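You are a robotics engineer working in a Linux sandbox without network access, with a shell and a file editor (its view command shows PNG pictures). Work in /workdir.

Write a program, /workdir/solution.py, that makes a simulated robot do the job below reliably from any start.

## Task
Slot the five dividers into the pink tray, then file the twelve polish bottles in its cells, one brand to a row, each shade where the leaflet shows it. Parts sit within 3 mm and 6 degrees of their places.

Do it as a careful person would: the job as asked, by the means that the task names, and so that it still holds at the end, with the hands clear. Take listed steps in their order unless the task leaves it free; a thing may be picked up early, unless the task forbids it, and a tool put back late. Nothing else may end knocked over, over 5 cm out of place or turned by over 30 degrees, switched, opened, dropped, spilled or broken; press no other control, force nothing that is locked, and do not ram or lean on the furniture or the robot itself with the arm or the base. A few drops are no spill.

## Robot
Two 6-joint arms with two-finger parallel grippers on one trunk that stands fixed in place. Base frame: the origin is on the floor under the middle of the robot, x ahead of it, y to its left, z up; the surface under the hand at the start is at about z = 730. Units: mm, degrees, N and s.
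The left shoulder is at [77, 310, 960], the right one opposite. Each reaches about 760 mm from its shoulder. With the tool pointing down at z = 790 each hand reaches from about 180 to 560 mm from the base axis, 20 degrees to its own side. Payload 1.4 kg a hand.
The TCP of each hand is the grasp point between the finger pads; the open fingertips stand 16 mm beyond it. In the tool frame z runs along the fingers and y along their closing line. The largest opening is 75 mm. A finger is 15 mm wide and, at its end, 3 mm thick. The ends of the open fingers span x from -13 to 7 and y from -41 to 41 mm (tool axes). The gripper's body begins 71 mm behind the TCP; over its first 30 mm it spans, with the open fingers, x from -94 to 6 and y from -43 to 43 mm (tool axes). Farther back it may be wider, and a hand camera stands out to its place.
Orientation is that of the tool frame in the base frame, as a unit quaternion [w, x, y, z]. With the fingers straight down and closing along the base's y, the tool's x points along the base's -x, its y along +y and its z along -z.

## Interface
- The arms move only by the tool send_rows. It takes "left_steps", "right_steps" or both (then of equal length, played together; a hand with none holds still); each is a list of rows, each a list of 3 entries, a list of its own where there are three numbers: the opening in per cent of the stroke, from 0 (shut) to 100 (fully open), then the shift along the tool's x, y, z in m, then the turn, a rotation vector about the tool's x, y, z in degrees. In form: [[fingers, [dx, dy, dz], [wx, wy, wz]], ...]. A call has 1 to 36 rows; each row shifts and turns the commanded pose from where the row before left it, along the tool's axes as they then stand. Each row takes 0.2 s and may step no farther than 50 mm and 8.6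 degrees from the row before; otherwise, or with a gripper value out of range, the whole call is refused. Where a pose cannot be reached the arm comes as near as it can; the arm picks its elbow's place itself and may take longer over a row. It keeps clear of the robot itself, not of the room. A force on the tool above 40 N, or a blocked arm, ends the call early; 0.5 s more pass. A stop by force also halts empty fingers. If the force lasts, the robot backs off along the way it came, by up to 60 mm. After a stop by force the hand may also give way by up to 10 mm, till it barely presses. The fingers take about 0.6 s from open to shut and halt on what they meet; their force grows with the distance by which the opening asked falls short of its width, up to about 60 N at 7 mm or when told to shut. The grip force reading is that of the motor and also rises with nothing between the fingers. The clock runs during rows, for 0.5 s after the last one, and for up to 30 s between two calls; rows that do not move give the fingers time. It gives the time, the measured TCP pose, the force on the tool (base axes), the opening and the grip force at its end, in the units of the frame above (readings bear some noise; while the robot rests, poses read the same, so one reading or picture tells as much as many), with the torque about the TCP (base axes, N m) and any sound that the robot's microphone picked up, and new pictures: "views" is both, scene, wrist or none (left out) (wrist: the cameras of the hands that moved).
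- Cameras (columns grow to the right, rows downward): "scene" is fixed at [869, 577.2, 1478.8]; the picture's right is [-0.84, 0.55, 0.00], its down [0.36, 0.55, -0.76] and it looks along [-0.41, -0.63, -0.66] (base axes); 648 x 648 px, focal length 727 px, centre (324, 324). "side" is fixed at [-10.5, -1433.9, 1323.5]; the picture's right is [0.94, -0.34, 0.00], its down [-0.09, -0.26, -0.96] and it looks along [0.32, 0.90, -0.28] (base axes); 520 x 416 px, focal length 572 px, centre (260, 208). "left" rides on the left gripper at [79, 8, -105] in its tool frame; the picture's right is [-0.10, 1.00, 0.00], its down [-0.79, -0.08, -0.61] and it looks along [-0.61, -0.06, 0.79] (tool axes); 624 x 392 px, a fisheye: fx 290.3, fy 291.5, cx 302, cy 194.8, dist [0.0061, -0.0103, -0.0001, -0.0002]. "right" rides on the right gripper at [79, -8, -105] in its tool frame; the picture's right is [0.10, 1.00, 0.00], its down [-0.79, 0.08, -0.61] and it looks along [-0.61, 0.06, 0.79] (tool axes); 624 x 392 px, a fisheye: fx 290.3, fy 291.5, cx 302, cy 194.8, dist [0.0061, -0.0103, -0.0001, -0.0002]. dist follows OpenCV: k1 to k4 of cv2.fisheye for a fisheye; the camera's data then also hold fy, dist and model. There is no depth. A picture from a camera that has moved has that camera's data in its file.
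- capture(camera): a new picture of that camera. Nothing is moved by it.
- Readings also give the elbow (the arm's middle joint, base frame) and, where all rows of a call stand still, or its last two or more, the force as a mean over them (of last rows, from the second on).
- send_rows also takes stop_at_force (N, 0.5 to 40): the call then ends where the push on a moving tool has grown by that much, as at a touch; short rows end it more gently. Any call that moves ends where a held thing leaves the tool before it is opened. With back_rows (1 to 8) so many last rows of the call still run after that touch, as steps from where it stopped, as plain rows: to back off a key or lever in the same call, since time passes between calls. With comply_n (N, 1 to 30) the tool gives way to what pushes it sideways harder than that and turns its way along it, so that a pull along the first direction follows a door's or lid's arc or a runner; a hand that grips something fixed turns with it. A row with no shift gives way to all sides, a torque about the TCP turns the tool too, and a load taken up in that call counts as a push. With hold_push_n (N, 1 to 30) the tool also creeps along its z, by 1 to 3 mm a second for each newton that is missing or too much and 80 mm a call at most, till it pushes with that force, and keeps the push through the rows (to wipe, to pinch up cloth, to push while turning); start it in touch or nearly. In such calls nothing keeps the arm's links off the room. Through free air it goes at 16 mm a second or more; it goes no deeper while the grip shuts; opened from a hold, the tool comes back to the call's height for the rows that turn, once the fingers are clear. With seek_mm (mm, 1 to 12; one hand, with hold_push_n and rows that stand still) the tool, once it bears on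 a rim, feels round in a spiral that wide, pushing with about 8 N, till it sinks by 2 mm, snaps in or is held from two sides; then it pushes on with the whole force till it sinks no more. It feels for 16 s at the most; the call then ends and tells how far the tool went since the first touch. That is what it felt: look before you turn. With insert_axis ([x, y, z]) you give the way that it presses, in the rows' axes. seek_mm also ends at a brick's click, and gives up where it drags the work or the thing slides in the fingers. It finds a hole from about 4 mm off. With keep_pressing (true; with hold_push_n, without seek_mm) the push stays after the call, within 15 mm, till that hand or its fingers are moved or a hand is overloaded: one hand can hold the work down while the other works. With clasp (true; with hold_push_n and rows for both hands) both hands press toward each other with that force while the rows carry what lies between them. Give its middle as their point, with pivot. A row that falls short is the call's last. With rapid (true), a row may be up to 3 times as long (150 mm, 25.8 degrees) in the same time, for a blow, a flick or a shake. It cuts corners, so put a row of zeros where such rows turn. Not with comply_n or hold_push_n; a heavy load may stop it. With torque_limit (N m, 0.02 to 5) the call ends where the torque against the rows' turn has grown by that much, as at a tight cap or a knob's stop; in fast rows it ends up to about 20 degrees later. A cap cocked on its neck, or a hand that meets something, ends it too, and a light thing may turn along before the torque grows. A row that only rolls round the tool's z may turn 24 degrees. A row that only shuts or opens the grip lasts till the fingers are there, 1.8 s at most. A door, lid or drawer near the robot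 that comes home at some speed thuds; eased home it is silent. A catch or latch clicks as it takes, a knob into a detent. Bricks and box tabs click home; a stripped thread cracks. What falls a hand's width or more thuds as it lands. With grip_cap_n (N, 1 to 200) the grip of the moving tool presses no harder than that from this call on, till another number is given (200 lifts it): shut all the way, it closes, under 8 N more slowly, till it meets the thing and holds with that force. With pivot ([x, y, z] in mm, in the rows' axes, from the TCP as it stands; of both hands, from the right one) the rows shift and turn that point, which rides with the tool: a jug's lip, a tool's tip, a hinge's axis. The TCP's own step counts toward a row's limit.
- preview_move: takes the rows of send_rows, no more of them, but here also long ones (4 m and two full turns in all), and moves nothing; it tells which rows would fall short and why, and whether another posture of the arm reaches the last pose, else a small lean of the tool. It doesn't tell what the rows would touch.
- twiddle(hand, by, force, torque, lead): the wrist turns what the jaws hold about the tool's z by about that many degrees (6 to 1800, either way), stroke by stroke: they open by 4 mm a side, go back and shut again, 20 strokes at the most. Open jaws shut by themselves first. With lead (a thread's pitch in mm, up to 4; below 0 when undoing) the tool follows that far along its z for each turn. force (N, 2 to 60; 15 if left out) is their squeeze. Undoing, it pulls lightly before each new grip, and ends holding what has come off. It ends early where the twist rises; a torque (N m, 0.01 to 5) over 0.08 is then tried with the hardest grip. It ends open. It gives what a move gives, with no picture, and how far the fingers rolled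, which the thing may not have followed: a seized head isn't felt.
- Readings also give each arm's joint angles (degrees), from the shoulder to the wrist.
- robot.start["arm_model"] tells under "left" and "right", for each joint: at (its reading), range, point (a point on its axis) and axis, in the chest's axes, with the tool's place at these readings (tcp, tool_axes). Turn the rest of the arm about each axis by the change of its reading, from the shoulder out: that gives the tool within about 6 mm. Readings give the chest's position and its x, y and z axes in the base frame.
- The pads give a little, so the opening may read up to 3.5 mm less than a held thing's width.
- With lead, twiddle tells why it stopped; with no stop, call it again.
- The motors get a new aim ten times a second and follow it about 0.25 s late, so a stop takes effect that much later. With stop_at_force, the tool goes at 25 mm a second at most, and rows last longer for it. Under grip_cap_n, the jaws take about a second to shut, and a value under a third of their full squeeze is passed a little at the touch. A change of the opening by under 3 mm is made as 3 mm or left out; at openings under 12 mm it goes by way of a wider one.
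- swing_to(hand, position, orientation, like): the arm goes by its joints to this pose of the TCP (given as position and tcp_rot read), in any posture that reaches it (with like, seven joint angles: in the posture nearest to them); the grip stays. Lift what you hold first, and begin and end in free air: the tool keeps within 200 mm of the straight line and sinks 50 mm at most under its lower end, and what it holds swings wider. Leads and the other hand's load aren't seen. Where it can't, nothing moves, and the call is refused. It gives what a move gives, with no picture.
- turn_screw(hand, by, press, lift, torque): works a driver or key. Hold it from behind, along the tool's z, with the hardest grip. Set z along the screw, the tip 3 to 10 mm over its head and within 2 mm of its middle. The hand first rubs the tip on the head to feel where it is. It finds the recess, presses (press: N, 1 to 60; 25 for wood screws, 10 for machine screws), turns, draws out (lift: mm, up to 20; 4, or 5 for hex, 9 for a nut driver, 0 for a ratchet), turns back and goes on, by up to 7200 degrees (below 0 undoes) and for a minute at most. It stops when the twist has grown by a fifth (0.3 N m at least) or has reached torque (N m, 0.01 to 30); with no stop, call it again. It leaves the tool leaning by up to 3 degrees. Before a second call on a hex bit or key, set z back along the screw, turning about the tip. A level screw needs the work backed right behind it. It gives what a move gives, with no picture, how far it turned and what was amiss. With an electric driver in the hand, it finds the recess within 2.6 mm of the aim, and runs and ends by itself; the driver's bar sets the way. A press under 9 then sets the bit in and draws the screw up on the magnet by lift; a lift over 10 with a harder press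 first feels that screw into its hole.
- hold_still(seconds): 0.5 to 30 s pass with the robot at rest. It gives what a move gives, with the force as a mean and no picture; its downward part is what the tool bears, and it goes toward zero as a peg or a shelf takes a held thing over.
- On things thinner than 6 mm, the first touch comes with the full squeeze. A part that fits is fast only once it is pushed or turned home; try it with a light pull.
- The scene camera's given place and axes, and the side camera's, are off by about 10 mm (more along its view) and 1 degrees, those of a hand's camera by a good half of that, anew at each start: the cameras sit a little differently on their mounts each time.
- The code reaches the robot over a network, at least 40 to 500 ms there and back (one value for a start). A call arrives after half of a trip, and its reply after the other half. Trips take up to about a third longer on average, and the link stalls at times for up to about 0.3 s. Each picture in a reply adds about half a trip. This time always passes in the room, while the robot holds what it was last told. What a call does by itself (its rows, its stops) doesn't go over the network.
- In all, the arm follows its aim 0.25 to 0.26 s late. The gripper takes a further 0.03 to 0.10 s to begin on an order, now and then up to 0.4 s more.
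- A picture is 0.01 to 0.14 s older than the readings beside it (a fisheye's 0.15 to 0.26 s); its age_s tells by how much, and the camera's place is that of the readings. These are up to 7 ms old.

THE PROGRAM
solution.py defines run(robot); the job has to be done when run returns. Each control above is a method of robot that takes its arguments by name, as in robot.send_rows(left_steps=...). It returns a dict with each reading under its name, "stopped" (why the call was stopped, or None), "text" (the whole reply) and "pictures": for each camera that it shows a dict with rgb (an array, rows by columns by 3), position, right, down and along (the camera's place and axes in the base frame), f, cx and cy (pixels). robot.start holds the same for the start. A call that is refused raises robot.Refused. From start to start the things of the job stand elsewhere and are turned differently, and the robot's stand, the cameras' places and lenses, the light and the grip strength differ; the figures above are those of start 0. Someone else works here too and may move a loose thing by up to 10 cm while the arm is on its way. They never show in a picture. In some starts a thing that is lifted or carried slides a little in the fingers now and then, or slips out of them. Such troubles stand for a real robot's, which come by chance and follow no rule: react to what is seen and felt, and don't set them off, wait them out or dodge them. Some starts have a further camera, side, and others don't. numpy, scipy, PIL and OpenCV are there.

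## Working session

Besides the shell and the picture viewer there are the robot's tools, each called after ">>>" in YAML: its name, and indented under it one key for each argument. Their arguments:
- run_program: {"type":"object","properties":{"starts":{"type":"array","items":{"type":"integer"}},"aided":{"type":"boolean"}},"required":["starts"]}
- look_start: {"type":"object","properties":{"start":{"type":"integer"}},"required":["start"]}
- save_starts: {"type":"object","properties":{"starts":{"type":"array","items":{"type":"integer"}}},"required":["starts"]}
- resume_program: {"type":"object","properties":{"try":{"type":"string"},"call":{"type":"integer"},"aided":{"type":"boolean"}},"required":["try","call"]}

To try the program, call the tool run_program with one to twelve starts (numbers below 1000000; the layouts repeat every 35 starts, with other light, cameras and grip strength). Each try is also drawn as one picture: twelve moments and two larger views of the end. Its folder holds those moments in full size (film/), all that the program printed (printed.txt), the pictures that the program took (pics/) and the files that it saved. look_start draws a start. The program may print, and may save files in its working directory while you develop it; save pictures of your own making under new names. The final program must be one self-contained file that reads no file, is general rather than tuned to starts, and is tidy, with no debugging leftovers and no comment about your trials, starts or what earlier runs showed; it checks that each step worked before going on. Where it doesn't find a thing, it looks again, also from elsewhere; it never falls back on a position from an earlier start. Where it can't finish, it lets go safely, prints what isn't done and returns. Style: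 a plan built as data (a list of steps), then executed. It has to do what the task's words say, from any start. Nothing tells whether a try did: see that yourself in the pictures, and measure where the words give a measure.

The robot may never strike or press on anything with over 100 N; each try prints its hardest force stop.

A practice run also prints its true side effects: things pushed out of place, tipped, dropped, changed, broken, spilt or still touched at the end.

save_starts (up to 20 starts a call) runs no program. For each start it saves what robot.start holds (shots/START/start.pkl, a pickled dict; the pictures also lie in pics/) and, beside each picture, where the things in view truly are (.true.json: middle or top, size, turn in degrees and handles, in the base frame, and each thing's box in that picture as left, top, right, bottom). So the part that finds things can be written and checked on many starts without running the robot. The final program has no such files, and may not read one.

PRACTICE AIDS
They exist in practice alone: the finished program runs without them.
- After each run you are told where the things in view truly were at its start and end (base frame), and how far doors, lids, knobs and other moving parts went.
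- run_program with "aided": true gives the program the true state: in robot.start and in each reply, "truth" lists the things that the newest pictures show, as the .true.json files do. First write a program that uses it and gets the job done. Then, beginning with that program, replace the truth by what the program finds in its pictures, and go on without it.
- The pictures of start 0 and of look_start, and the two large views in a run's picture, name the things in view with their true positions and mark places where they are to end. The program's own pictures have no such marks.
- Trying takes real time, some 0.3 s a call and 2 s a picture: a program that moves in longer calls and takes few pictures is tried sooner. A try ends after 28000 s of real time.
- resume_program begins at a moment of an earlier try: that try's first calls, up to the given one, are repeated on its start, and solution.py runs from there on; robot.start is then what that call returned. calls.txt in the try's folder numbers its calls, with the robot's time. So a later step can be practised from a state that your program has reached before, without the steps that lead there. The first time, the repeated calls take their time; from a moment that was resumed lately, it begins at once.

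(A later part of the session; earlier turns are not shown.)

```bash
cd /workdir && cat src/h_things.py src/i_divider.py src/j_bottle.py
```

```text
# ------------------------------------------------------------------ things


def is_upright(pose):
    return pose[2, 2] > np.cos(np.radians(20))


@dataclass
class Grips:
    """Ways to hold a thing: the tool's poses in its frame as the fingers shut and once they hold it, the width
    between the fingers then, and how much wider they come to it."""
    taking: np.ndarray
    holding: np.ndarray
    width: np.ndarray
    cost: np.ndarray
    play: np.ndarray = 13.0

    @property
    def opening(self):
        return self.width + self.play

    def __getitem__(self, which):
        numbers = np.broadcast_arrays(self.width, self.cost, self.play)
        return Grips(self.taking[which], self.holding[which], *(values[which] for values in numbers))


def pinch(points, azimuth, tilt, beyond):
    """Tool poses whose fingertips pass points by so many millimetres."""
    return hand_pose(points, azimuth, tilt) @ shift(np.multiply.outer(beyond - 16, Z))


@dataclass
class Stage:
    """A part of a held thing's way down: poses to pass through, how near the last it must get along its axes, and
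    whether a picture has to show that."""
    poses: list
    tolerance: tuple
    seen: bool = True


def way_down(place, tolerance):
    return [Stage([raised(place, 54)], (7, 7, 12)), Stage([raised(place, 38), raised(place, 0.5)], tolerance)]


@dataclass(eq=False)
class Thing:
    """A divider or a bottle. Its frame has its origin under its middle and z up through it.

    It keeps the views that show it best, and the poses at which it was looked for in vain."""
    name: str
    shape: object
    pose: np.ndarray = None
    place: np.ndarray = None
    views: list = field(default_factory=list)
    missed: list = field(default_factory=list)
    examined: bool = False

    @property
    def middle(self):
        return apply(self.pose, self.shape.middle)

    @property
    def solids(self):
        return [solid.placed(self.pose) for solid in self.shape.solids]


def closest(views, point, count=6):
    """The views that show a point largest."""
    return sorted((view for view in views if view.shows(view.project(point))), key=lambda view: -view.scale_at(point))[:count]


def refine(shape, pose, views, deviations, reaches, about=None):
    """Fit a shape's pose to its edges in the views, searching so many millimetres wide in turn.

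    The deviations tell how far it may be off, along and about the axes of a frame (its own, if none is given).
    Returns the pose and how well it matches."""
    about = pose if about is None else about
    if not views:
        return pose, Match(0, 0)
    within, x = inverse(about) @ pose, np.zeros(6)

    def moved(x):
        return about @ nudged(np.eye(4), x) @ within

    for reach in reaches:
        guess = moved(x)
        matches = [(view, *shape.match_edges(view, guess, reach * view.scale_at(guess[:3, 3]))) for view in views]

        def residuals(x):
            trial = moved(x)
            return np.concatenate([((view.project(apply(trial, points)) - pixels) * normals).sum(1)
                                   for view, points, pixels, normals, _ in matches])

        x, _, left = solve(residuals, x, loose(deviations), max(0.5, reach / 3), noise=max(1.0, reach / 2), rounds=2)
    return moved(x), Match((np.abs(left) < 1.2).sum(), sum(match[-1] for match in matches))
# ---------------------------------------------------------------- dividers

PITCH = 41.0


class Divider:
    """A white plate that stands on its edge, its length along its x."""
    HEIGHT, THICKNESS, NOTCH = 26.0, DIVIDER_THICKNESS, 6.0
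    turns, weight, tolerance = (0, 180), 0.0, (2.8, 4)

    def __init__(self, length, slots, notches=()):
        self.length, self.slots = length, slots
        self.solids = [Solid.upright((length / 2, self.THICKNESS / 2), 0, self.HEIGHT)]
        self.ends = grid([-length / 2, length / 2], [0], [0])
        self.feet = [Solid.upright((6, 9), 0, 10, 0, (side * (length / 2 - 15), 0)) for side in (-1, 1)]
        self.middle = self.HEIGHT / 2 * Z
        ends = np.sort(np.r_[-length / 2, length / 2, [x + side * self.NOTCH / 2 for x in notches for side in (-1, 1)]])
        top = ends[:, None] * X + self.HEIGHT * Z
        self.outline = Outline.join([Outline.line(a, b, Y, 'ridge', 2.5) for a, b in zip(top[::2], top[1::2])]
                                    + [Outline.line(p - 0.4 * Y, p + 0.4 * Y, (-1) ** k * X, 'end', 0.25, 0.1)
                                       for k, p in enumerate(top)])

    def grips(self, pose):
        """Pinches on the top edge from which the hand's camera sees the near end; a hand short of room leans aside."""
        from_end, azimuth, tilt, lean = grid([58, 46, 34, 22], [0, 180], np.arange(-20, 41, 5), [0, -3, 3, -6, 6]).T
        pads = (from_end - self.length / 2)[:, None] * heading(azimuth) + (self.HEIGHT - 7) * Z
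        holding = pinch(pads, azimuth, tilt, 7)
        return Grips(shift(pads) @ turn(0, lean) @ shift(-pads) @ holding, holding, np.full(len(pads), self.THICKNESS),
                     (58 - from_end) / 8 + np.abs(tilt - 5) / 15 + np.maximum(tilt - 25, 0) / 5 + np.abs(lean) / 1.5)

    def way_in(self, place, grip):
        """The near end dips into its slot first and nudges the tray along, so that the far end clears the rim."""
        flip, half = turn(2, 180 * (grip.holding[0, 0] > 0)), self.length / 2

        def over(ahead, height, rise):
            return place @ flip @ shift([ahead - half, 0, height]) @ turn(1, -np.degrees(rise / self.length)) @ shift(half * X) @ flip

        return [Stage([over(11, 58, 8)], (14, 14, 14)), Stage([over(4.2, 29, 8)], (2.4, 1.4, 4)),
                Stage([over(-2.6, 17.5, 8), over(-2.6, 13, 4)], (14, 14, 6), False), Stage([over(-1, 0, 0)], (14, 14, 6), False)]

    def way_down(self, place):
        """The way back into the feet that it stood in."""
        return [Stage([raised(place, 44)], (14, 14, 14)), Stage([raised(place, 15)], (6, 1.2, 4)), Stage([place], (14, 14, 4), False)]

    def fit(self, pose, views, table):
        """The pose that the edges show, and its match; in a slot a divider can only be too high, elsewhere it is level."""
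        for slot in (table.tray @ slot @ turn(2, k) for slot in self.slots for k in self.turns):
            if np.abs(apply(pose, self.ends) - apply(slot, self.ends)).max() < 8:
                return refine(self, slot, views, (0.7, 0.7, 3, 0.02, 2, 0.3), (5, 3, 2, 1))
        level = flat_pose(*pose[:2, 3], table.footing(pose[:3, 3]), bearing(pose[:3, 0]))
        return refine(self, level, views, (6, 6, 0.05, 0.02, 0.02, 6), (5, 3, 2, 1))

    def fit_held(self, pose, view):
        return refine(self, pose, [view], (3, 1.5, 0.05, 0.02, 0.02, 1), (4, 2, 1))

    def match_edges(self, view, pose, reach):
        lines = Profiles(view, self.outline.placed(pose), max(reach, 2))
        ridge = lines.white_ridge(self.THICKNESS * view.scale_at(apply(pose, self.outline.points)))
        score = np.where((self.outline.kinds == 'ridge')[:, None], ridge, lines.rise(lines.colours.min(-1)))
        found, pixels = lines.best(score, 12)
        return self.outline.points[found], pixels[found], lines.normals[found], view.shows(lines.pixels).sum()


LONG = Divider(160.0, [flat_pose(x, 0, TRAY_FLOOR, 90) for x in (PITCH / 2, -PITCH / 2)], (-PITCH, 0, PITCH))
SHORT = Divider(119.0, [flat_pose(0, y, TRAY_FLOOR, 0) for y in (0, PITCH, -PITCH)])


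def find_dividers(views, table, shapes, taken):
    """Poses of standing dividers of these shapes, from the white ridges that the views agree on outside the taken solids."""
    steps = np.arange(-330.0, 331)
    plane = table.board @ shift(Divider.HEIGHT * Z)
    points = grid(steps, steps, [0])
    total, weight = np.zeros((2, len(steps), len(steps)), np.float32)
    for view in views:
        ridges = cv2.morphologyEx((view.rgb * view.gain).min(-1), cv2.MORPH_TOPHAT, np.ones((7, 7), np.uint8))
        pixels = view.project(apply(plane, points)).reshape(len(steps), -1, 2)
        total += view.shows(pixels) * np.minimum(view.lookup(ridges, pixels), 50)
        weight += view.shows(pixels)
    free = (box_distance(points, np.eye(4), BOARD_HALF) < -3) & ~table.in_tray(apply(plane, points))
    for solid in taken:
        free &= solid.distance(apply(plane, points)) > 5
    evidence = total / (weight + 0.3) * free.reshape(weight.shape)
    found = []
    for shape in shapes:
        best, length = (-np.inf, None), int(shape.length)
        for yaw in np.arange(0, 180, 2.0):
            rotation = cv2.getRotationMatrix2D((330, 330), -yaw, 1)
            turned = cv2.blur(cv2.warpAffine(evidence, rotation, evidence.shape), (2, 1))
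            on, piece = (cv2.blur(turned, (1, n)) for n in (length, 15))
            within, beyond = ([np.roll(piece, side * (length // 2 + out), 0) for side in (-1, 1)] for out in (-8, 8))
            score = np.minimum(on, 2 * np.minimum(*within)) - sum(beyond) / 4 - np.maximum(np.roll(on, 7, 1), np.roll(on, -7, 1))
            if score.max() > best[0]:
                best = (score.max(), plane @ turn(2, yaw) @ shift(points[score.argmax()] - shape.HEIGHT * Z))
        pose, match = shape.fit(best[1], views, table)
        found.append(pose if match.share > 0.7 else None)
        if match.share > 0.7:
            evidence.ravel()[box_distance(apply(plane, points), pose, np.array([length / 2, 0])) < 6] = 0
    return found
# ----------------------------------------------------------------- bottles

LIQUID_HEIGHT = 24.0


def perceived(colours):
    """Lab values of colours, with lightness counting half."""
    flat = np.float32(np.clip(colours, 0, 255) / 255).reshape(-1, 1, 3)
    return cv2.cvtColor(flat, cv2.COLOR_RGB2Lab).reshape(np.shape(colours)) * np.float32([0.5, 1, 1])


PALETTE = perceived(grid(*[np.arange(4, 256, 8)] * 3))


def palette_index(colours):
    levels = np.clip(colours, 0, 255).astype(np.int32) >> 3
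    return levels[..., 0] << 10 | levels[..., 1] << 5 | levels[..., 2]


def tone(colour, lights, wood=(0,), glare=(0,), tolerance=7.0):
    """For each palette entry, its likeness to a colour in several lights, with mirrored wood and glare on it."""
    light, wood, glare = grid(lights, wood, glare).T[..., None]
    looks = perceived((light * np.array(colour) + wood * WOOD_COLOUR) * (1 - glare) + 235 * glare)
    apart = np.min([np.square(PALETTE - look).sum(1) for look in looks], 0)
    return np.float32(1 / (1 + apart / (2 * tolerance ** 2)) ** 2)


GROUND = np.max([tone(WOOD_COLOUR, (0.7, 0.85, 1, 1.15, 1.3), tolerance=4), tone(MAT_COLOUR, (0.7, 0.85, 1, 1.2), tolerance=3),
                 tone((235, 230, 225), (0.7, 0.85, 1, 1.1), tolerance=4), tone((235, 65, 155), (0.5, 0.7, 0.9, 1.1))], 0)


def hull_points(profile, squareness=2.0, depth=1.0):
    """Points round a convex body, from its half widths at several heights and the shape of its section."""
    circle = heading(np.arange(4, 360, 9.0))[:, :2]
    section = circle / np.linalg.norm(circle, squareness, axis=1, keepdims=True) * [depth, 1]
    return np.vstack([np.c_[half * section, np.full(len(section), z)] for z, half in profile])


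def silhouettes(parts, eye, spacing=2.0):
    """The edges of stacked convex parts that can be seen from the eye; glass hides nothing."""
    sight = unit(40 * Z - eye)
    across = unit(np.cross(sight, X if abs(sight[2]) > 0.7 else Z))
    axes = np.stack([across, np.cross(sight, across), sight], 1)

    def flat(points):
        seen = (points - eye) @ axes
        return seen[:, :2] / seen[:, 2:] * np.linalg.norm(40 * Z - eye)

    lines, covers = [], []
    for kind in sorted(parts, key=lambda kind: abs(np.clip(eye[2], *parts[kind][[0, -1], 2]) - eye[2]) - (kind == 'glass')):
        order = cv2.convexHull(np.float32(flat(parts[kind])), returnPoints=False).ravel()
        loop = parts[kind][np.r_[order, order[0]]]
        corners = flat(loop)
        sides = np.diff(corners, axis=0)
        run = np.r_[0, np.cumsum(np.linalg.norm(sides, axis=1))]
        at = np.linspace(0, run[-1], int(run[-1] / spacing), endpoint=False)
        points = np.stack([np.interp(at, run, loop[:, k]) for k in range(3)], 1)
        line = Outline(points, unit(np.roll(points, -1, 0) - np.roll(points, 1, 0)), unit(points.mean(0) - points),
                       np.full(len(points), kind))
        for normals, limits in covers:
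            line = line.only((flat(line.points) @ normals.T - limits).max(1, initial=-1) > 1)
        lines.append(line)
        if kind != 'glass':
            normals = unit(sides[:, ::-1] * [1, -1])
            covers.append((normals, (normals * corners[:-1]).sum(1)))
    return Outline.join(lines)


class Brand:
    """The make of a bottle: its size, its droop when it lies, the white ring on its top, its parts and their colours."""

    def __init__(self, size, turns, droop, ring, parts, tones):
        self.half, self.height, self.droop = np.array(size[:2]) / 2, size[2], droop
        self.turns, self.parts, self.tones = turns, parts, tones
        self.neck, self.width = parts['cap'][0, 2], 2 * parts['cap'][0, 0]
        circle = heading(np.arange(0, 360, 18.0))
        self.ring = Outline(ring[0] * circle + ring[1] * Z, np.cross(Z, circle), -circle, np.full(len(circle), 'ring'))
        marks = [np.vstack([grid([16, 24, 31], [0.7 * self.half[0]], [-50, 0, 50], [0.06]),
                            grid([16, 28], [self.half[1] + 3], [-90, 90], [-0.06])]),
                 grid(self.neck + np.array([5, 15, 25]), [self.width / 2], [-40, 0, 40], [0.035 * ('cap' in tones)]),
                 grid([self.neck - 2], [self.width / 2], [-50, 0, 50], [0.06 * ('collar' in tones)]),
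                 grid([self.height], [3], [0, 120, 240], [0.07])]
        self.marks, self.mark_parts = np.vstack(marks), np.repeat(range(len(marks)), [len(part) for part in marks])
        girth = self.half[1] * (1.12 if 'glass' in parts else 1)
        self.solids = [Solid.upright((girth, girth), 0, self.neck - 3, girth),
                       Solid.upright((self.width / 2,) * 2, self.neck - 3, self.height, self.width / 2)]

    def standing_grips(self):
        azimuth, tilt = grid(np.arange(0, 360, 10), [-20, -10, 0, 10, 20, 28, 35, 41, 47, 53]).T
        poses = pinch((self.height - 12) * Z, azimuth, tilt, 11)
        return Grips(poses, poses, np.full(len(poses), self.width), np.abs(tilt - 15) / 15)

    def lying_grips(self):
        """Pinches on the cap or the body of a bottle that lies with its x downward; the fingertips alone reach a far one."""
        rolls, caps = [-24, -12, 0, 12, 24], [self.height - 12, self.neck + 12]
        usual = grid([*caps, 28, 17, 7], [-1, 1], rolls, np.r_[-50:41:10, 45, 49, 53], [7, 2], [0], [13])
        by_the_foot = grid([17, 7], [1], rolls, [45, 49, 53, 56], [2], [5], [13])
        from_the_side = grid(caps, [-1, 1], [-39, -35, 35, 39], np.arange(-20, 41, 10), [2], [0], [7])
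        height, flip, roll, tilt, beyond, lift, play = np.vstack([usual, by_the_foot, from_the_side]).T
        on_cap = height > self.neck
        poses = pinch(np.c_[-lift, 0 * lift, height], 90 - 90 * flip + roll, tilt + 90 * flip, beyond)
        cost = np.abs(roll) / 8 + (7 - beyond + lift + 13 - play) / 2 + ~on_cap * (2 + (28 - height) / 10)
        grips = Grips(poses, poses, np.where(on_cap, self.width, 2 * self.half[1]), cost, play)
        return grips[~on_cap | (clearance(carried(poses, hand_balls(0, self.width)), self.solids[:1]) > 0)]


BLACK_TONE = tone((22, 18, 15), (0.6, 1, 1.6), glare=(0, 0.1))
SILVER = Brand((31, 33, 80), (0, 180), 1, (8.1, 79.4), {
    'glass': hull_points([(0, 15.4), (2, 16.3), (20, 16), (32, 15.3), (39, 13.5), (43, 10)], 5, 0.93),
    'liquid': hull_points([(7.8, 10.5), (20, 13.1), (30, 14.1), (36, 13.7), (43.6, 9.3)], 2.65, 0.94),
    'collar': hull_points([(44.8, 10), (48.5, 10)]),
    'cap': hull_points([(48.5, 9), (79.3, 9)])}, {'collar': BLACK_TONE})
BLACK = Brand((29, 29, 84), range(0, 360, 15), 4, (7, 84), {
    'liquid': hull_points([(5.2, 10.5), (14, 10.9), (24, 10.5), (34, 10), (39.4, 6.3)]),
    'collar': hull_points([(40, 8.7), (44, 8.7)]),
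    'cap': hull_points([(44, 8.4), (83.5, 8.4)])}, {'collar': tone((50, 110, 110), (0.6, 1, 1.3)), 'cap': BLACK_TONE})
GOLD = Brand((26, 26, 72), range(0, 360, 90), 0, (7, 72), {
    'glass': hull_points([(0, 12.3), (2, 12.9), (33, 12.9), (36, 12), (38.5, 8)], 7),
    'liquid': hull_points([(7.6, 6.5), (20, 9.5), (28, 10.1), (32, 10.1), (36, 7)], 4),
    'cap': hull_points([(38.6, 8.5), (71.5, 8.5)])}, {'cap': tone((150, 95, 30), (0.6, 0.8, 1, 1.25, 1.5), glare=(0, 0.15))})


class Bottle:
    """One shade of a brand."""
    ends, tolerance = grid([0], [0], [0, 25]), (2.2, 4)

    def __init__(self, brand, colour):
        self.brand, self.printed = brand, perceived(0.8 * np.array(colour) + 15)
        self.tones = dict(brand.tones, liquid=tone(colour, (0.35, 0.5, 0.7), (0.03, 0.2), (0, 0.15)),
                          ring=tone(colour, (0.8, 1.05), glare=(0, 0.2, 0.4, 0.55)))
        like = np.array([self.tones.get(kind, np.full(len(PALETTE), 0.2)) for kind in ('liquid', 'cap', 'collar', 'ring')])
        self.odds = np.float32(like / (like + GROUND + 0.3))
        self.solids, self.turns, self.middle = brand.solids, brand.turns, brand.height / 2 * Z
        self.axis = grid([0], [0], [0, brand.height])
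        self.weight = brand.half.prod() / SILVER.half.prod()

    def grips(self, pose):
        return self.brand.standing_grips() if is_upright(pose) else self.brand.lying_grips()

    def way_in(self, place, grip):
        return way_down(place, (1.3, 1.3, 4))

    def way_down(self, place):
        return way_down(place, (8, 8, 4))

    def fit(self, pose, views, table, reaches=(5, 3, 2, 1.5)):
        """The pose that the edges show, and its match; a bottle stands or lies flat unless it is plainly propped up.

        A single view tells only where on the table it is."""
        ground, swing = table.footing(apply(pose, LIQUID_HEIGHT * Z)), 8 if len(views) > 1 else 0.1
        if is_upright(pose):
            rest = flat_pose(*pose[:2, 3], ground, bearing(pose[:3, 0]))
            about, flat, leaning = raised(rest, LIQUID_HEIGHT), (6, 6, 0.05, 0.02, 0.02, 0.02), (6, 6, swing / 3, swing, swing, 0.02)
        else:
            about = flat_pose(*pose[:2, 3], ground + self.brand.half[0], bearing(pose[:3, 2]))
            rest = about @ turn(1, 90 + self.brand.droop)
            flat, leaning = (6, 6, 0.05, 0.02, 0.02, swing), (6, 6, swing / 8, 0.02, swing, swing)
        resting, rest_match = refine(self, rest, views, flat, reaches, about)
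        if rest_match.share < 0.55:
            propped, match = refine(self, pose, views, leaning, reaches, about)
            rise = apply(propped, self.axis) - apply(resting, self.axis)
            if match.share > rest_match.share + 0.08 and max(np.linalg.norm(rise[1] - rise[0]) / 6, rise[:, 2].max() / 4) > 1:
                return propped, match
        return resting, rest_match

    def fit_held(self, pose, view):
        """A held bottle's pose and its match; it has stayed as it was in the fingers unless that fits badly.

        Down among the dividers too little of it shows to tell."""
        if pose[2, 3] < BOARD_TOP + TRAY_HEIGHT:
            return pose, Match(0, 0)
        firm = refine(self, pose, [view], (0.7, 0.5, 0.5, 0.2, 0.3, 0.2), (3, 2, 1.5, 1), view.tool)
        if firm[1].share > 0.42:
            return firm
        slips = [refine(self, view.tool @ turn(1, swing) @ inverse(view.tool) @ pose, [view], (3, 0.7, 5, 0.5, 6, 0.5),
                        (9, 6, 4, 2.5, 1.5, 1), view.tool) for swing in (0, -12, 12)]
        slipped = max(slips, key=lambda fit: fit[1].share)
        return slipped if slipped[1].share > firm[1].share + 0.2 else firm

    def face_score(self, pose, view):
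        """How plainly a view shows edges where those of the glass's foot and of the liquid would be."""
        outline = silhouettes(self.brand.parts, apply(inverse(pose), view.eye), 1.5)
        outline = outline.only(np.isin(outline.kinds, ('glass', 'liquid')))
        lines = Profiles(view, outline.placed(pose), 0)
        looks = cv2.blur(perceived(lines.colours), (1, 5))
        step = np.linalg.norm(lines.rise(looks, 1) + lines.rise(looks, 2), axis=-1)[:, 0] / 2
        ridge = np.linalg.norm(lines.at(looks, 0) - (lines.at(looks, 3) + lines.at(looks, -3)) / 2, axis=-1)[:, 0]
        edge = np.hypot(step, ridge)
        glass = lines.shown[:, 0] & (outline.kinds == 'glass') & (outline.points[:, 2] < 18)
        liquid = lines.shown[:, 0] & (outline.kinds == 'liquid')
        return (edge / (edge + 3))[glass].sum() / max(glass.sum(), 10) + 0.1 * step[liquid].sum() / max(liquid.sum(), 10)

    def fit_faces(self, pose, views):
        """The pose of a standing bottle, turned as the views show its flat faces, and the weight of these views."""
        yaws, middle = np.arange(0, self.turns[1], 6.0), apply(pose, LIQUID_HEIGHT * Z)
        scores, total = np.zeros(len(yaws)), 0.0
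        for view in views:
            own, match = refine(self, pose, [view], (0.7, 0.7, 0.05, 0.02, 0.02, 0.02), (1.5, 1))
            shown = view.shows(view.project(apply(own, self.brand.parts['glass']))).mean()
            weight = (match.share > 0.35) * (shown * min(view.scale_at(middle), 2) * unit(view.eye - middle)[2]) ** 2
            scores += weight * np.array([self.face_score(own @ turn(2, yaw), view) for yaw in yaws])
            total += weight
        fine = np.arange(0, self.turns[1], 0.25)
        smooth = np.exp(-0.5 * (wrap(fine[:, None] - yaws, self.turns[1]) / 7.5) ** 2) @ scores
        return pose @ turn(2, wrap(fine[smooth.argmax()], self.turns[1])), total

    def outline(self, eye, spacing):
        outline = silhouettes({kind: part for kind, part in self.brand.parts.items() if kind != 'glass'}, eye, spacing)
        if unit(eye - self.brand.height * Z)[2] < 0.25:
            return outline
        return Outline.join([outline.only(outline.points[:, 2] < self.brand.height - 2), self.brand.ring])

    def match_edges(self, view, pose, reach):
        outline = self.outline(apply(inverse(pose), view.eye), max(2.0, 2.5 / view.scale_at(pose[:3, 3])))
        outline = outline.only(box_distance(apply(pose, outline.points), view.tray, np.r_[TRAY_HALF, TRAY_HEIGHT + 4]) > 0)
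        lines = Profiles(view, outline.placed(pose), max(reach, 1.5))
        index, looks = palette_index(lines.colours), perceived(lines.colours)
        like = np.full(index.shape, 0.2, np.float32)
        for kind, likeness in self.tones.items():
            like[outline.kinds == kind] = likeness[index[outline.kinds == kind]]
        inside, outside = np.maximum(lines.at(like, 3), lines.at(like, 5)), lines.at(like, -4)
        step = np.linalg.norm(lines.rise(looks), axis=-1) * np.sqrt(inside) * (inside >= outside)
        white = lines.colours.min(-1)
        ridge = 0.2 * (lines.at(white, 0) - np.maximum(lines.at(white, -4), lines.at(white, 4))) * np.sqrt(lines.at(like, 6))
        found, pixels = lines.best(np.where((outline.kinds == 'ring')[:, None], ridge, step), 3.5)
        return outline.points[found], pixels[found], lines.normals[found], view.shows(lines.pixels).sum()


BOTTLES = {'red': Bottle(SILVER, (215, 35, 25)), 'grey': Bottle(SILVER, (150, 175, 190)),
           'pink': Bottle(SILVER, (240, 125, 175)), 'blue': Bottle(SILVER, (20, 50, 175)),
           'orange': Bottle(BLACK, (235, 100, 25)), 'white': Bottle(BLACK, (225, 222, 220)),
           'purple': Bottle(BLACK, (90, 30, 150)), 'green': Bottle(BLACK, (40, 150, 55)),
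           'yellow': Bottle(GOLD, (230, 195, 30)), 'teal': Bottle(GOLD, (15, 135, 145)),
           'brown': Bottle(GOLD, (85, 40, 25)), 'black': Bottle(GOLD, (28, 26, 28))}
```

```bash
cd /workdir && cat src/e_arm.py src/f_table.py src/l_search.py
```

```text
# --------------------------------------------------------------------- arm

LAG_RISING, LAG_FALLING = np.array([[0.2, 0.4, 0.37, 0.48, 0.4, 0.3], [0.22, 0.8, 0.6, 0.54, 0.42, 0.3]])
LAG_BY_REACH, SAG_BY_LOAD = np.array([[0, 0.058, 0, 0, 0, 0], [0, 0.013, 0.02, 0.3, 0.22, 0]])
GEAR_PLAY = np.array([0.14, 0.04, 0.0, 0.04, 0.09, 0.04])
UNLOADED = np.array([1, 0, 0, 0, 1, 1])


class Mishap(Exception):
    """A step did not go as it should; the things that it concerned have to be looked at again."""


class Errors:
    """Gaussian-process model of how far the hand truly is from where its motors say."""
    SPREAD = np.r_[25, 25, 8, 0.5, 0.5, [2.0] * 6, [1.0] * 3]
    LOCAL = ((35.0, 1.0, 0.12), (8.0, 0.7, 0.07))
    MEMORY = 70

    def __init__(self, side):
        self.side = side
        self.records, self.usual = [], np.zeros(3)
        self.joints, self.weights, self.precision = np.zeros((0, 6)), np.zeros(0), np.zeros((0, 0))

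    def features(self, q):
        tool = forward(self.side, q)
        stand = lever(tool[..., :3, 3] - shoulder(self.side))[..., :5]
        hand = np.concatenate([tool[..., :3, :3], 0 * tool[..., :3, :3]], -2)
        return np.concatenate([stand, jacobian(self.side, q), hand], -1) * self.SPREAD

    def covariance(self, a, b):
        Fa, Fb = (self.features(q).reshape(-1, len(self.SPREAD)) for q in (a, b))
        apart = np.square(a[:, None] - b).sum(-1)
        return Fa @ Fb.T + sum(np.kron(np.exp(-apart / (2 * span ** 2)), np.diag(np.repeat([mm, degrees], 3) ** 2))
                               for span, mm, degrees in self.LOCAL)

    def learn(self, q, offset, doubt):
        self.records.append((q, offset, doubt))
        if len(self.records) > self.MEMORY:
            del self.records[self.MEMORY // 4]
        joints, offsets, doubts = zip(*self.records)
        self.joints, self.usual = np.array(joints), np.median(offsets, 0)[:3]
        self.precision = np.linalg.inv(self.covariance(self.joints, self.joints) + block_diag(*doubts))
        self.weights = self.precision @ np.concatenate(offsets)

    def offset(self, q):
        rows, weights = q.reshape(-1, 6), self.weights.reshape(-1, 6)
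        out = self.features(rows) @ np.einsum('nij,ni->j', self.features(self.joints), weights)
        apart = np.square(rows[:, None] - self.joints).sum(-1)
        for span, mm, degrees in self.LOCAL:
            out += np.exp(-apart / (2 * span ** 2)) @ weights * np.repeat([mm, degrees], 3) ** 2
        return out.reshape(q.shape)

    def doubt(self, q):
        shared = self.covariance(q[None], self.joints)
        return self.covariance(q[None], q[None]) - shared @ self.precision @ shared.T


class Arm:
    """One arm: its readings, what it was last told, and where its hand truly is."""

    def __init__(self, robot, name):
        self.robot, self.name, self.side = robot, name, SIDES[name]
        self.errors = Errors(self.side)
        self.link, self.bias, self.trim = np.zeros(6), np.zeros(6), np.eye(4)
        self.read(robot.start)
        self.told = forward(self.side, self.q)
        self.opening, self.load, self.adrift, self.gains = STROKE, 0.0, False, []
        self.mount = inverse(forward(self.side, self.q)) @ View(robot.start['pictures'][name]).pose

    def read(self, reply):
        q = np.array(reply[f'{self.name}_joint angles'], float)[[0, 1, 3, 4, 5, 6]]
        miss = np.array(reply[f'{self.name}_position']) - forward(self.side, q)[:3, 3]
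        J = jacobian(self.side, q)[:3]
        self.q = q + J.T @ np.linalg.solve(J @ J.T + 8 * np.eye(3), miss)
        self.link = np.clip(self.link, self.q - GEAR_PLAY, self.q + GEAR_PLAY)
        self.width = reply[f'{self.name}_width']

    def pose_at(self, q):
        return nudged(forward(self.side, q), self.errors.offset(q))

    @property
    def pose(self):
        """Where the hand is, by the model of its errors and by what its camera saw last."""
        return self.trim @ self.pose_at(self.link)

    def joints_for(self, T, rounds=2):
        q = backward(self.side, shift(-self.errors.usual) @ T)
        for _ in range(rounds):
            q = backward(self.side, nudged(T, -self.errors.offset(q)))
        return q

    def order(self, control, **arguments):
        """Call one of the robot's controls; raises Mishap where the arm was refused, was stopped or fell short."""
        try:
            reply = control(**arguments)
            self.read(reply)
            trouble = reply['stopped'] or 'out of reach' in reply['text'] and 'out of reach'
        except self.robot.Refused as refusal:
            trouble = str(refusal)
        if trouble:
            self.told, self.adrift = forward(self.side, self.q), True
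            raise Mishap(f'the {self.name} arm stopped short: {trouble}')

    def jump(self, q):
        """Let the robot go to these joint angles by itself, which also sets anew what its rows count from."""
        pose = forward(self.side, q)
        self.order(self.robot.swing_to, hand=self.name, position=pose[:3, 3].tolist(), like=np.insert(q, 2, 0).tolist(),
                   orientation=np.roll(Rotation.from_matrix(pose[:3, :3]).as_quat(), 1).tolist())
        self.told, self.trim, self.adrift = pose, np.eye(4), False

    def send(self, commands, opening=None):
        """Play joint commands, one to a row."""
        self.opening = self.opening if opening is None else float(np.clip(opening, 0, STROKE))
        rows = []
        for pose in forward(self.side, commands - self.bias):
            whole = difference(pose, self.told)
            for parts in range(int(max(np.linalg.norm(whole[:3]) / 49, np.linalg.norm(whole[3:]) / 8.5)) + 1, 0, -1):
                along, about = (difference(pose, self.told) / parts).reshape(2, 3) @ self.told[:3, :3]
                along, about = along.round(1), about.round(2)
                rows.append([100 * self.opening / STROKE, (along / 1000).tolist(), about.tolist()])
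                self.told = self.told @ nudged(np.eye(4), np.r_[along, about])
        for first in range(0, len(rows), 36):
            self.order(self.robot.send_rows, **{f'{self.name}_steps': rows[first:first + 36]})

    def follow(self, path, opening=None):
        """Pass along a path of joint angles, leading each moving joint by what friction and load hold back."""
        path = np.array(path)
        direct = np.clip(path, np.minimum(self.link, path[-1]), np.maximum(self.link, path[-1]))
        path = np.where(np.abs(direct - path).max(0) < 0.4, direct, path)
        still = np.abs(path - self.link).max(0) < 0.05
        link, way, commands = self.link, np.zeros(6), []
        for q, leverage in zip(path, jacobian(self.side, path)[:, 2]):
            moving = np.abs(q - link) > 0.02
            way, link = np.where(moving, np.sign(q - link), way), np.where(moving, q, link)
            lag = np.where(way > 0, LAG_RISING, LAG_FALLING) + GEAR_PLAY + LAG_BY_REACH * np.abs(leverage)
            commands.append(np.where(still, self.q, q + way * lag) + self.load * SAG_BY_LOAD * leverage)
        self.send(commands + commands[-1:], opening)

    def glide(self, *goals, pace):
        """Take the hand straight through poses nearby, by so many millimetres a row, and learn the joints' bias from it."""
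        path = [self.pose]
        for goal in goals:
            step = difference(goal, path[-1])
            rows = int(max(np.linalg.norm(step[:3]), 3 * np.linalg.norm(step[3:])) / pace) + 1
            path += list(nudged(path[-1], np.arange(1, rows + 1)[:, None] / rows * step))
        joints, start = self.joints_for(inverse(self.trim) @ np.array(path[1:]), 3), self.link
        self.follow(joints)
        self.bias += 0.12 * np.clip(self.link - joints[-1], -0.3, 0.3) * (np.abs(joints[-1] - start) > 0.15) * UNLOADED

    def swing(self, stations, opening=None):
        """Go by the joints through these angles, slowing at each."""
        path, self.trim = [self.link], np.eye(4)
        for q in stations:
            step = difference(forward(self.side, q), forward(self.side, path[-1]))
            rows = max(np.linalg.norm(step[:3]) / 45, np.linalg.norm(step[3:]) / 8, np.abs(q - path[-1]).max() / 12)
            path += list(path[-1] + eased(int(1.5 * rows) + 3)[:, None] * (q - path[-1]))
        self.follow(path, opening)

    def set_fingers(self, opening):
        self.send([self.q] * 4, opening)


def eased(rows):
    t = np.arange(1, rows + 1) / rows
    return t * t * (3 - 2 * t)
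# ------------------------------------------------------ looking at the table

TABLE_MIDDLE = shift([450, 0, BOARD_TOP])
WOOD_COLOUR, MAT_COLOUR = np.array([200.0, 174, 132]), np.array([100.0, 132, 128])


def find_rectangle(view, votes, around, span, half):
    """Pose of the rectangle, near a pose and at its height, whose pixels have more votes than its surroundings."""
    cell, band = 4.0, 20.0
    steps = np.arange(-span, span + 1, cell)
    points = grid(steps, steps, [0])
    sizes = [tuple(2 * np.round((half[::-1] + margin) / cell).astype(int) + 1) for margin in (0, band)]
    inner, outer = (np.prod(size) for size in sizes)
    votes = np.float32(votes * view.clear)
    best = (-np.inf, around)
    for yaw in np.arange(-30, 31, 3):
        plane = around @ turn(2, yaw)
        flat = view.lookup(votes, view.project(apply(plane, points))).reshape(len(steps), -1)
        within, widened = (cv2.boxFilter(flat, -1, size, normalize=False, borderType=cv2.BORDER_CONSTANT) for size in sizes)
        score = (within / inner - (widened - within) / (outer - inner)).ravel()
        if score.max() > best[0]:
            best = (score.max(), plane @ shift(points[score.argmax()]))
    return best[1]


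def box_distance(points, pose, half):
    """Signed distance from a box, or in the plane from a rectangle where half has two entries."""
    over = np.abs((points - pose[:3, 3]) @ pose[:3, :len(half)]) - half
    return np.linalg.norm(np.maximum(over, 0), axis=-1) + np.minimum(over.max(-1), 0)


class Table:
    """Where the board and the tray are. Every picture is placed by their edges."""
    TRAY_DOUBT = loose(3, 3, 1.5)

    def __init__(self, robot):
        self.robot = robot
        self.board = self.tray = None
        self.ridges = []

    def capture(self, camera):
        return View(self.robot.capture(camera=camera)['pictures'][camera])

    def footing(self, points):
        """Height of what lies under points: the tray's floor, the board or the mat."""
        return (np.where(box_distance(points, self.board, BOARD_HALF) < 0, BOARD_TOP, MAT_TOP)
                + TRAY_FLOOR * self.in_tray(points))

    def in_tray(self, points):
        return box_distance(points, self.tray, TRAY_HALF) < 0

    def locate(self, view):
        """Search a picture for the board and the tray; tells whether the board was found."""
        red = tints(view.rgb)[0]
        self.board = find_rectangle(view, np.clip(red - np.median(red), -0.25, 0.15), TABLE_MIDDLE, 600, BOARD_HALF)
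        self.tray = self.board
        self.balance(view, [])
        self.board = self.find_board(view)
        self.tray = self.find_tray(view)
        self.place(view, view.pose, np.diag([20.0, 20, 10, 2, 2, 2]) ** 2, self.tray)
        return view.match['board'].share > 0.6

    def find_board(self, view):
        colours = view.rgb * view.gain
        return find_rectangle(view, 1.0 * is_wood(colours) - is_mat(colours), self.board, 440, BOARD_HALF)

    def find_tray(self, view):
        rise = shift(TRAY_HEIGHT / 2 * Z)
        return find_rectangle(view, is_pink(view.rgb * view.gain), self.board @ rise, 320, TRAY_HALF + 3) @ inverse(rise)

    def balance(self, view, earlier):
        """Set a picture's gains so that board and mat have their usual colours, keeping near its camera's earlier gains."""
        points = apply(self.board, grid(np.arange(-190, 191, 10), np.arange(-320, 321, 10), [0]))
        outside = box_distance(points, self.board, BOARD_HALF)
        pixels = view.project(points)
        usable = view.shows(pixels) & (box_distance(points, self.tray, TRAY_HALF) > 30)
        colours = view.lookup(view.rgb, pixels)
        red = tints(colours)[0]
        wood = usable & (outside < -10)
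        if wood.sum() >= 20:
            mat = usable & (outside > 10) & (red < np.median(red[wood]) - 0.25)
            gains, weights = [], []
            for part, usual in ((wood, WOOD_COLOUR), (mat, MAT_COLOUR)):
                if part.sum() >= 20:
                    middle = np.median(colours[part], 0)
                    gains.append(np.log(usual / (middle + 1)))
                    weights.append(min(part.sum(), 200) * np.where(middle < 240, 1, 0.1))
            earlier.append(np.average(gains, 0, weights))
        if earlier:
            usual = np.median(earlier[:16], 0)
            view.gain = np.float32(np.exp(usual + np.clip(np.mean(earlier[-1] - usual), -0.08, 0.08)))

    def place(self, view, guess, doubt, tray=None):
        """Set a view's pose, starting from a guess, and the tray's where the view shows it well."""
        tray, tray_doubt = (self.tray, self.TRAY_DOUBT) if tray is None else (tray, self.TRAY_DOUBT / 9)
        spread = np.sqrt(np.diag(doubt))
        widest = np.clip(4 * spread[:3].max() + 15 * spread[3:].max(), 16, 40)
        view.pose = guess
        x, gained, view.match = fit_view(view, self.board, tray, self.ridges, block_diag(np.linalg.inv(doubt), tray_doubt),
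                                         np.r_[np.geomspace(widest, 2, 7), 2])
        view.pose = nudged(guess, x[:6])
        shared = gained[:6, 6:]
        view.information = gained[:6, :6] - shared @ np.linalg.solve(gained[6:, 6:] + tray_doubt, shared.T)
        view.has_tray = any(view.match[kind].found > 40 and view.match[kind].share > 0.45 for kind in ('tray', 'ridge'))
        if view.has_tray:
            self.tray = slid(tray, x[6:])
        view.tray = self.tray

    def place_by_hand(self, view, arm, q):
        """Place a picture that an arm took at these joint angles, and teach the arm where its hand was."""
        tool = arm.pose_at(q)
        guess = view.pose = tool @ arm.mount
        hide_hand(view, tool, arm.width)
        self.balance(view, arm.gains)
        to_eye = lever(view.eye - tool[:3, 3])
        doubt = to_eye @ (4 * arm.errors.doubt(q) + np.diag([1, 1, 1, 0.2, 0.2, 0.2]) ** 2) @ to_eye.T
        if not arm.errors.records:
            guess = self.board @ inverse(self.find_board(view)) @ guess
            doubt = np.diag([20.0, 20, 15, 3, 3, 3]) ** 2
        self.place(view, guess, doubt)
        self.balance(view, arm.gains)
        if not view.has_tray and view.match['board'].share > 0.4:
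            self.place(view, guess, doubt, self.find_tray(view))
        view.tool = view.pose @ inverse(arm.mount)
        view.placed = view.match['board'].share > (0.2 if view.has_tray else 0.45)
        if view.placed:
            noise = np.linalg.inv(to_eye.T @ view.information @ to_eye + 1e-4 * np.eye(6))
            arm.errors.learn(q, difference(view.tool, forward(arm.side, q)), 2 * noise + np.diag([0.25] * 3 + [0.05] * 3) ** 2)
        return view

    def look(self, arm):
        view = self.place_by_hand(self.capture(arm.name), arm, arm.link)
        arm.trim = view.tool @ inverse(arm.pose_at(arm.link))
        return view
# ------------------------------------------------------- looking for bottles


def likeness(shape, poses, views):
    """For each pose, how much the colours in the views are those of the bottle's parts there, and not beside it."""
    total, weight = np.zeros((2, len(poses)))
    height, radius, angle, share = shape.brand.marks.T
    axis, middle = poses[:, None, :3, 2], apply(poses, height[:, None] * Z)
    ahead, aside = (radius[:, None] * heading(angle)).T[:2, :, None]
    for view in views:
        sight = unit(view.eye - middle[:, :1])
        across = unit(np.cross(axis, sight))
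        pixels = view.project(middle + ahead * np.cross(across, axis) + aside * across)
        shown = share * view.shows(pixels) * (((sight * axis).sum(-1) > 0.3) | (height < shape.brand.height - 1))
        shown *= min(view.scale_at(middle[0, 0]), 1.5) ** 2
        total += (shown * shape.odds[shape.brand.mark_parts, palette_index(view.colours(pixels))]).sum(1)
        weight += np.maximum(shown, 0).sum(1)
    return total / (weight + 0.2)


class Floor:
    """The area in which things may be, with the colours that the views show at several heights over it."""
    CELL = 4.0

    def __init__(self, views, board, sheet):
        along, across = np.arange(-190, 341, self.CELL), np.arange(-420, 421, self.CELL)
        self.points = apply(board, grid(along, across, [-BOARD_TOP])).reshape(len(along), -1, 3)
        foot = apply(inverse(sheet @ inverse(Leaflet.FOOT)), self.points)
        self.open = (foot[..., 0] < 0) | (np.abs(foot[..., 1]) > Leaflet.HALF_WIDTH)
        self.views, self.levels = views, {}

    def evidence(self, odds, height, size):
        """Map of how well the views agree, at a height, on colours with high odds."""
        if height not in self.levels:
            points = self.points + height * Z
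            pixels = [view.project(points) for view in self.views]
            self.levels[height] = (np.int16([palette_index(view.colours(at)) for view, at in zip(self.views, pixels)]),
                                   np.float32([view.shows(at) * np.minimum(view.scale_at(points), 1.5) ** 2
                                               for view, at in zip(self.views, pixels)]))
        index, weight = self.levels[height]
        return cv2.blur((odds[index] * weight).sum(0) / (weight.sum(0) + 0.1), (size, size))

    def peaks(self, evidence, count):
        evidence = evidence * self.open
        evidence *= evidence >= cv2.dilate(evidence, np.ones((7, 7), np.uint8))
        return self.points.reshape(-1, 3)[np.argsort(-evidence.ravel())[:count]]

    def standing_spots(self, shape):
        liquid, cap, _, disc = shape.odds
        stack = self.evidence(liquid, 760, 4) * self.evidence(cap, 790, 2) * self.evidence(disc, 733 + shape.brand.height, 2)
        return self.peaks(stack - cv2.blur(stack, (15, 15)), 6)

    def lying_spots(self, shape):
        neck = self.evidence(shape.odds[1], 746, 3) if 'cap' in shape.tones else self.evidence(shape.odds[2], 746, 2)
        neck = cv2.morphologyEx(neck, cv2.MORPH_TOPHAT, np.ones((7, 7), np.uint8))
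        near = cv2.dilate(neck, cv2.getStructuringElement(cv2.MORPH_ELLIPSE, (19, 19)))
        return self.peaks(self.evidence(shape.odds[0], 746, 5) * near, 6)


def standing_guesses(shape, spots, views, table):
    """The likeliest upright poses near the spots."""
    near = spots[:, None] + grid(np.arange(-6, 7, 3), np.arange(-6, 7, 3), [0])
    poses = shift(near * [1, 1, 0] + table.footing(near)[..., None] * Z)
    return likeliest(shape, poses, views, 3)


def lying_guesses(shape, spots, views, table):
    """The likeliest poses, each pointing another way, in which a bottle lies or leans with its liquid near the spots."""
    azimuth, swing, rise, x, y = grid(np.arange(0, 360, 30), [-8, 8], [0, 20], np.arange(-15, 16, 5), np.arange(-15, 16, 5)).T
    guesses = []
    for spot in spots:
        near = spot * [1, 1, 0] + np.c_[x, y, 0 * x]
        height = table.footing(near) + shape.brand.half[0] * np.cos(np.radians(rise)) + LIQUID_HEIGHT * np.sin(np.radians(rise))
        poses = shift(near + height[:, None] * Z) @ turn(2, azimuth + swing) @ turn(1, 90 - rise) @ shift(-LIQUID_HEIGHT * Z)
        guesses += likeliest(shape, poses.reshape(12, -1, 4, 4), views, 6)
    return likeliest(shape, np.array(guesses)[:, None], views, 12)


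def likeliest(shape, groups, views, count):
    """The best pose of each of the best groups of poses."""
    scores = likeness(shape, groups.reshape(-1, 4, 4), views).reshape(len(groups), -1)
    return [groups[k, scores[k].argmax()] for k in np.argsort(-scores.max(1))[:count]]


def find_near(shape, point, views, table):
    """The pose in which close views best show a bottle that has its liquid near a point."""
    guesses = standing_guesses(shape, point[None], views, table) + lying_guesses(shape, [point], views, table)
    fits = [shape.fit(guess, views, table, (7, 5, 3, 2, 1.5)) for guess in guesses]
    return max(fits, key=lambda fit: likeness(shape, fit[0][None], views)[0] * fit[1].share)[0]


def find_bottles(names, views, table, sheet, missed):
    """Poses of the bottles of these shades, wherever they stand or lie; those that aren't plain to see are left out.

    Places at which a close look has missed a shade come last for it."""
    floor, sightings, found = Floor(views, table.board, sheet), [], {}

    def is_near(pose, others):
        return any(np.linalg.norm((pose - other) @ [0, 0, LIQUID_HEIGHT, 1]) < 20 for other in others)

    def rank(sighting):
        score, name, pose = sighting
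        return is_near(pose, missed[name]), -score

    for spots, guesses, least in ((floor.standing_spots, standing_guesses, 0.17), (floor.lying_spots, lying_guesses, 0.07)):
        wanting = {BOTTLES[name].brand for name in names if name not in found}
        for shape in [BOTTLES[name] for name in names if BOTTLES[name].brand in wanting]:
            for guess in guesses(shape, spots(shape), views, table):
                pose, match = shape.fit(guess, closest(views, apply(guess, shape.middle)), table)
                sightings += [(likeness(other, pose[None], views)[0] * match.share, name, pose)
                              for name, other in BOTTLES.items() if other.brand is shape.brand]
        found = {}
        find_bottles.all=sightings;find_bottles.sc={} #DBG
        for score, name, pose in sorted(sightings, key=rank):
            if score > least and name not in found and not is_near(pose, found.values()):
                found[name] = pose
                find_bottles.sc[name]=score #DBG
    return {name: pose for name, pose in found.items() if name in names}
```

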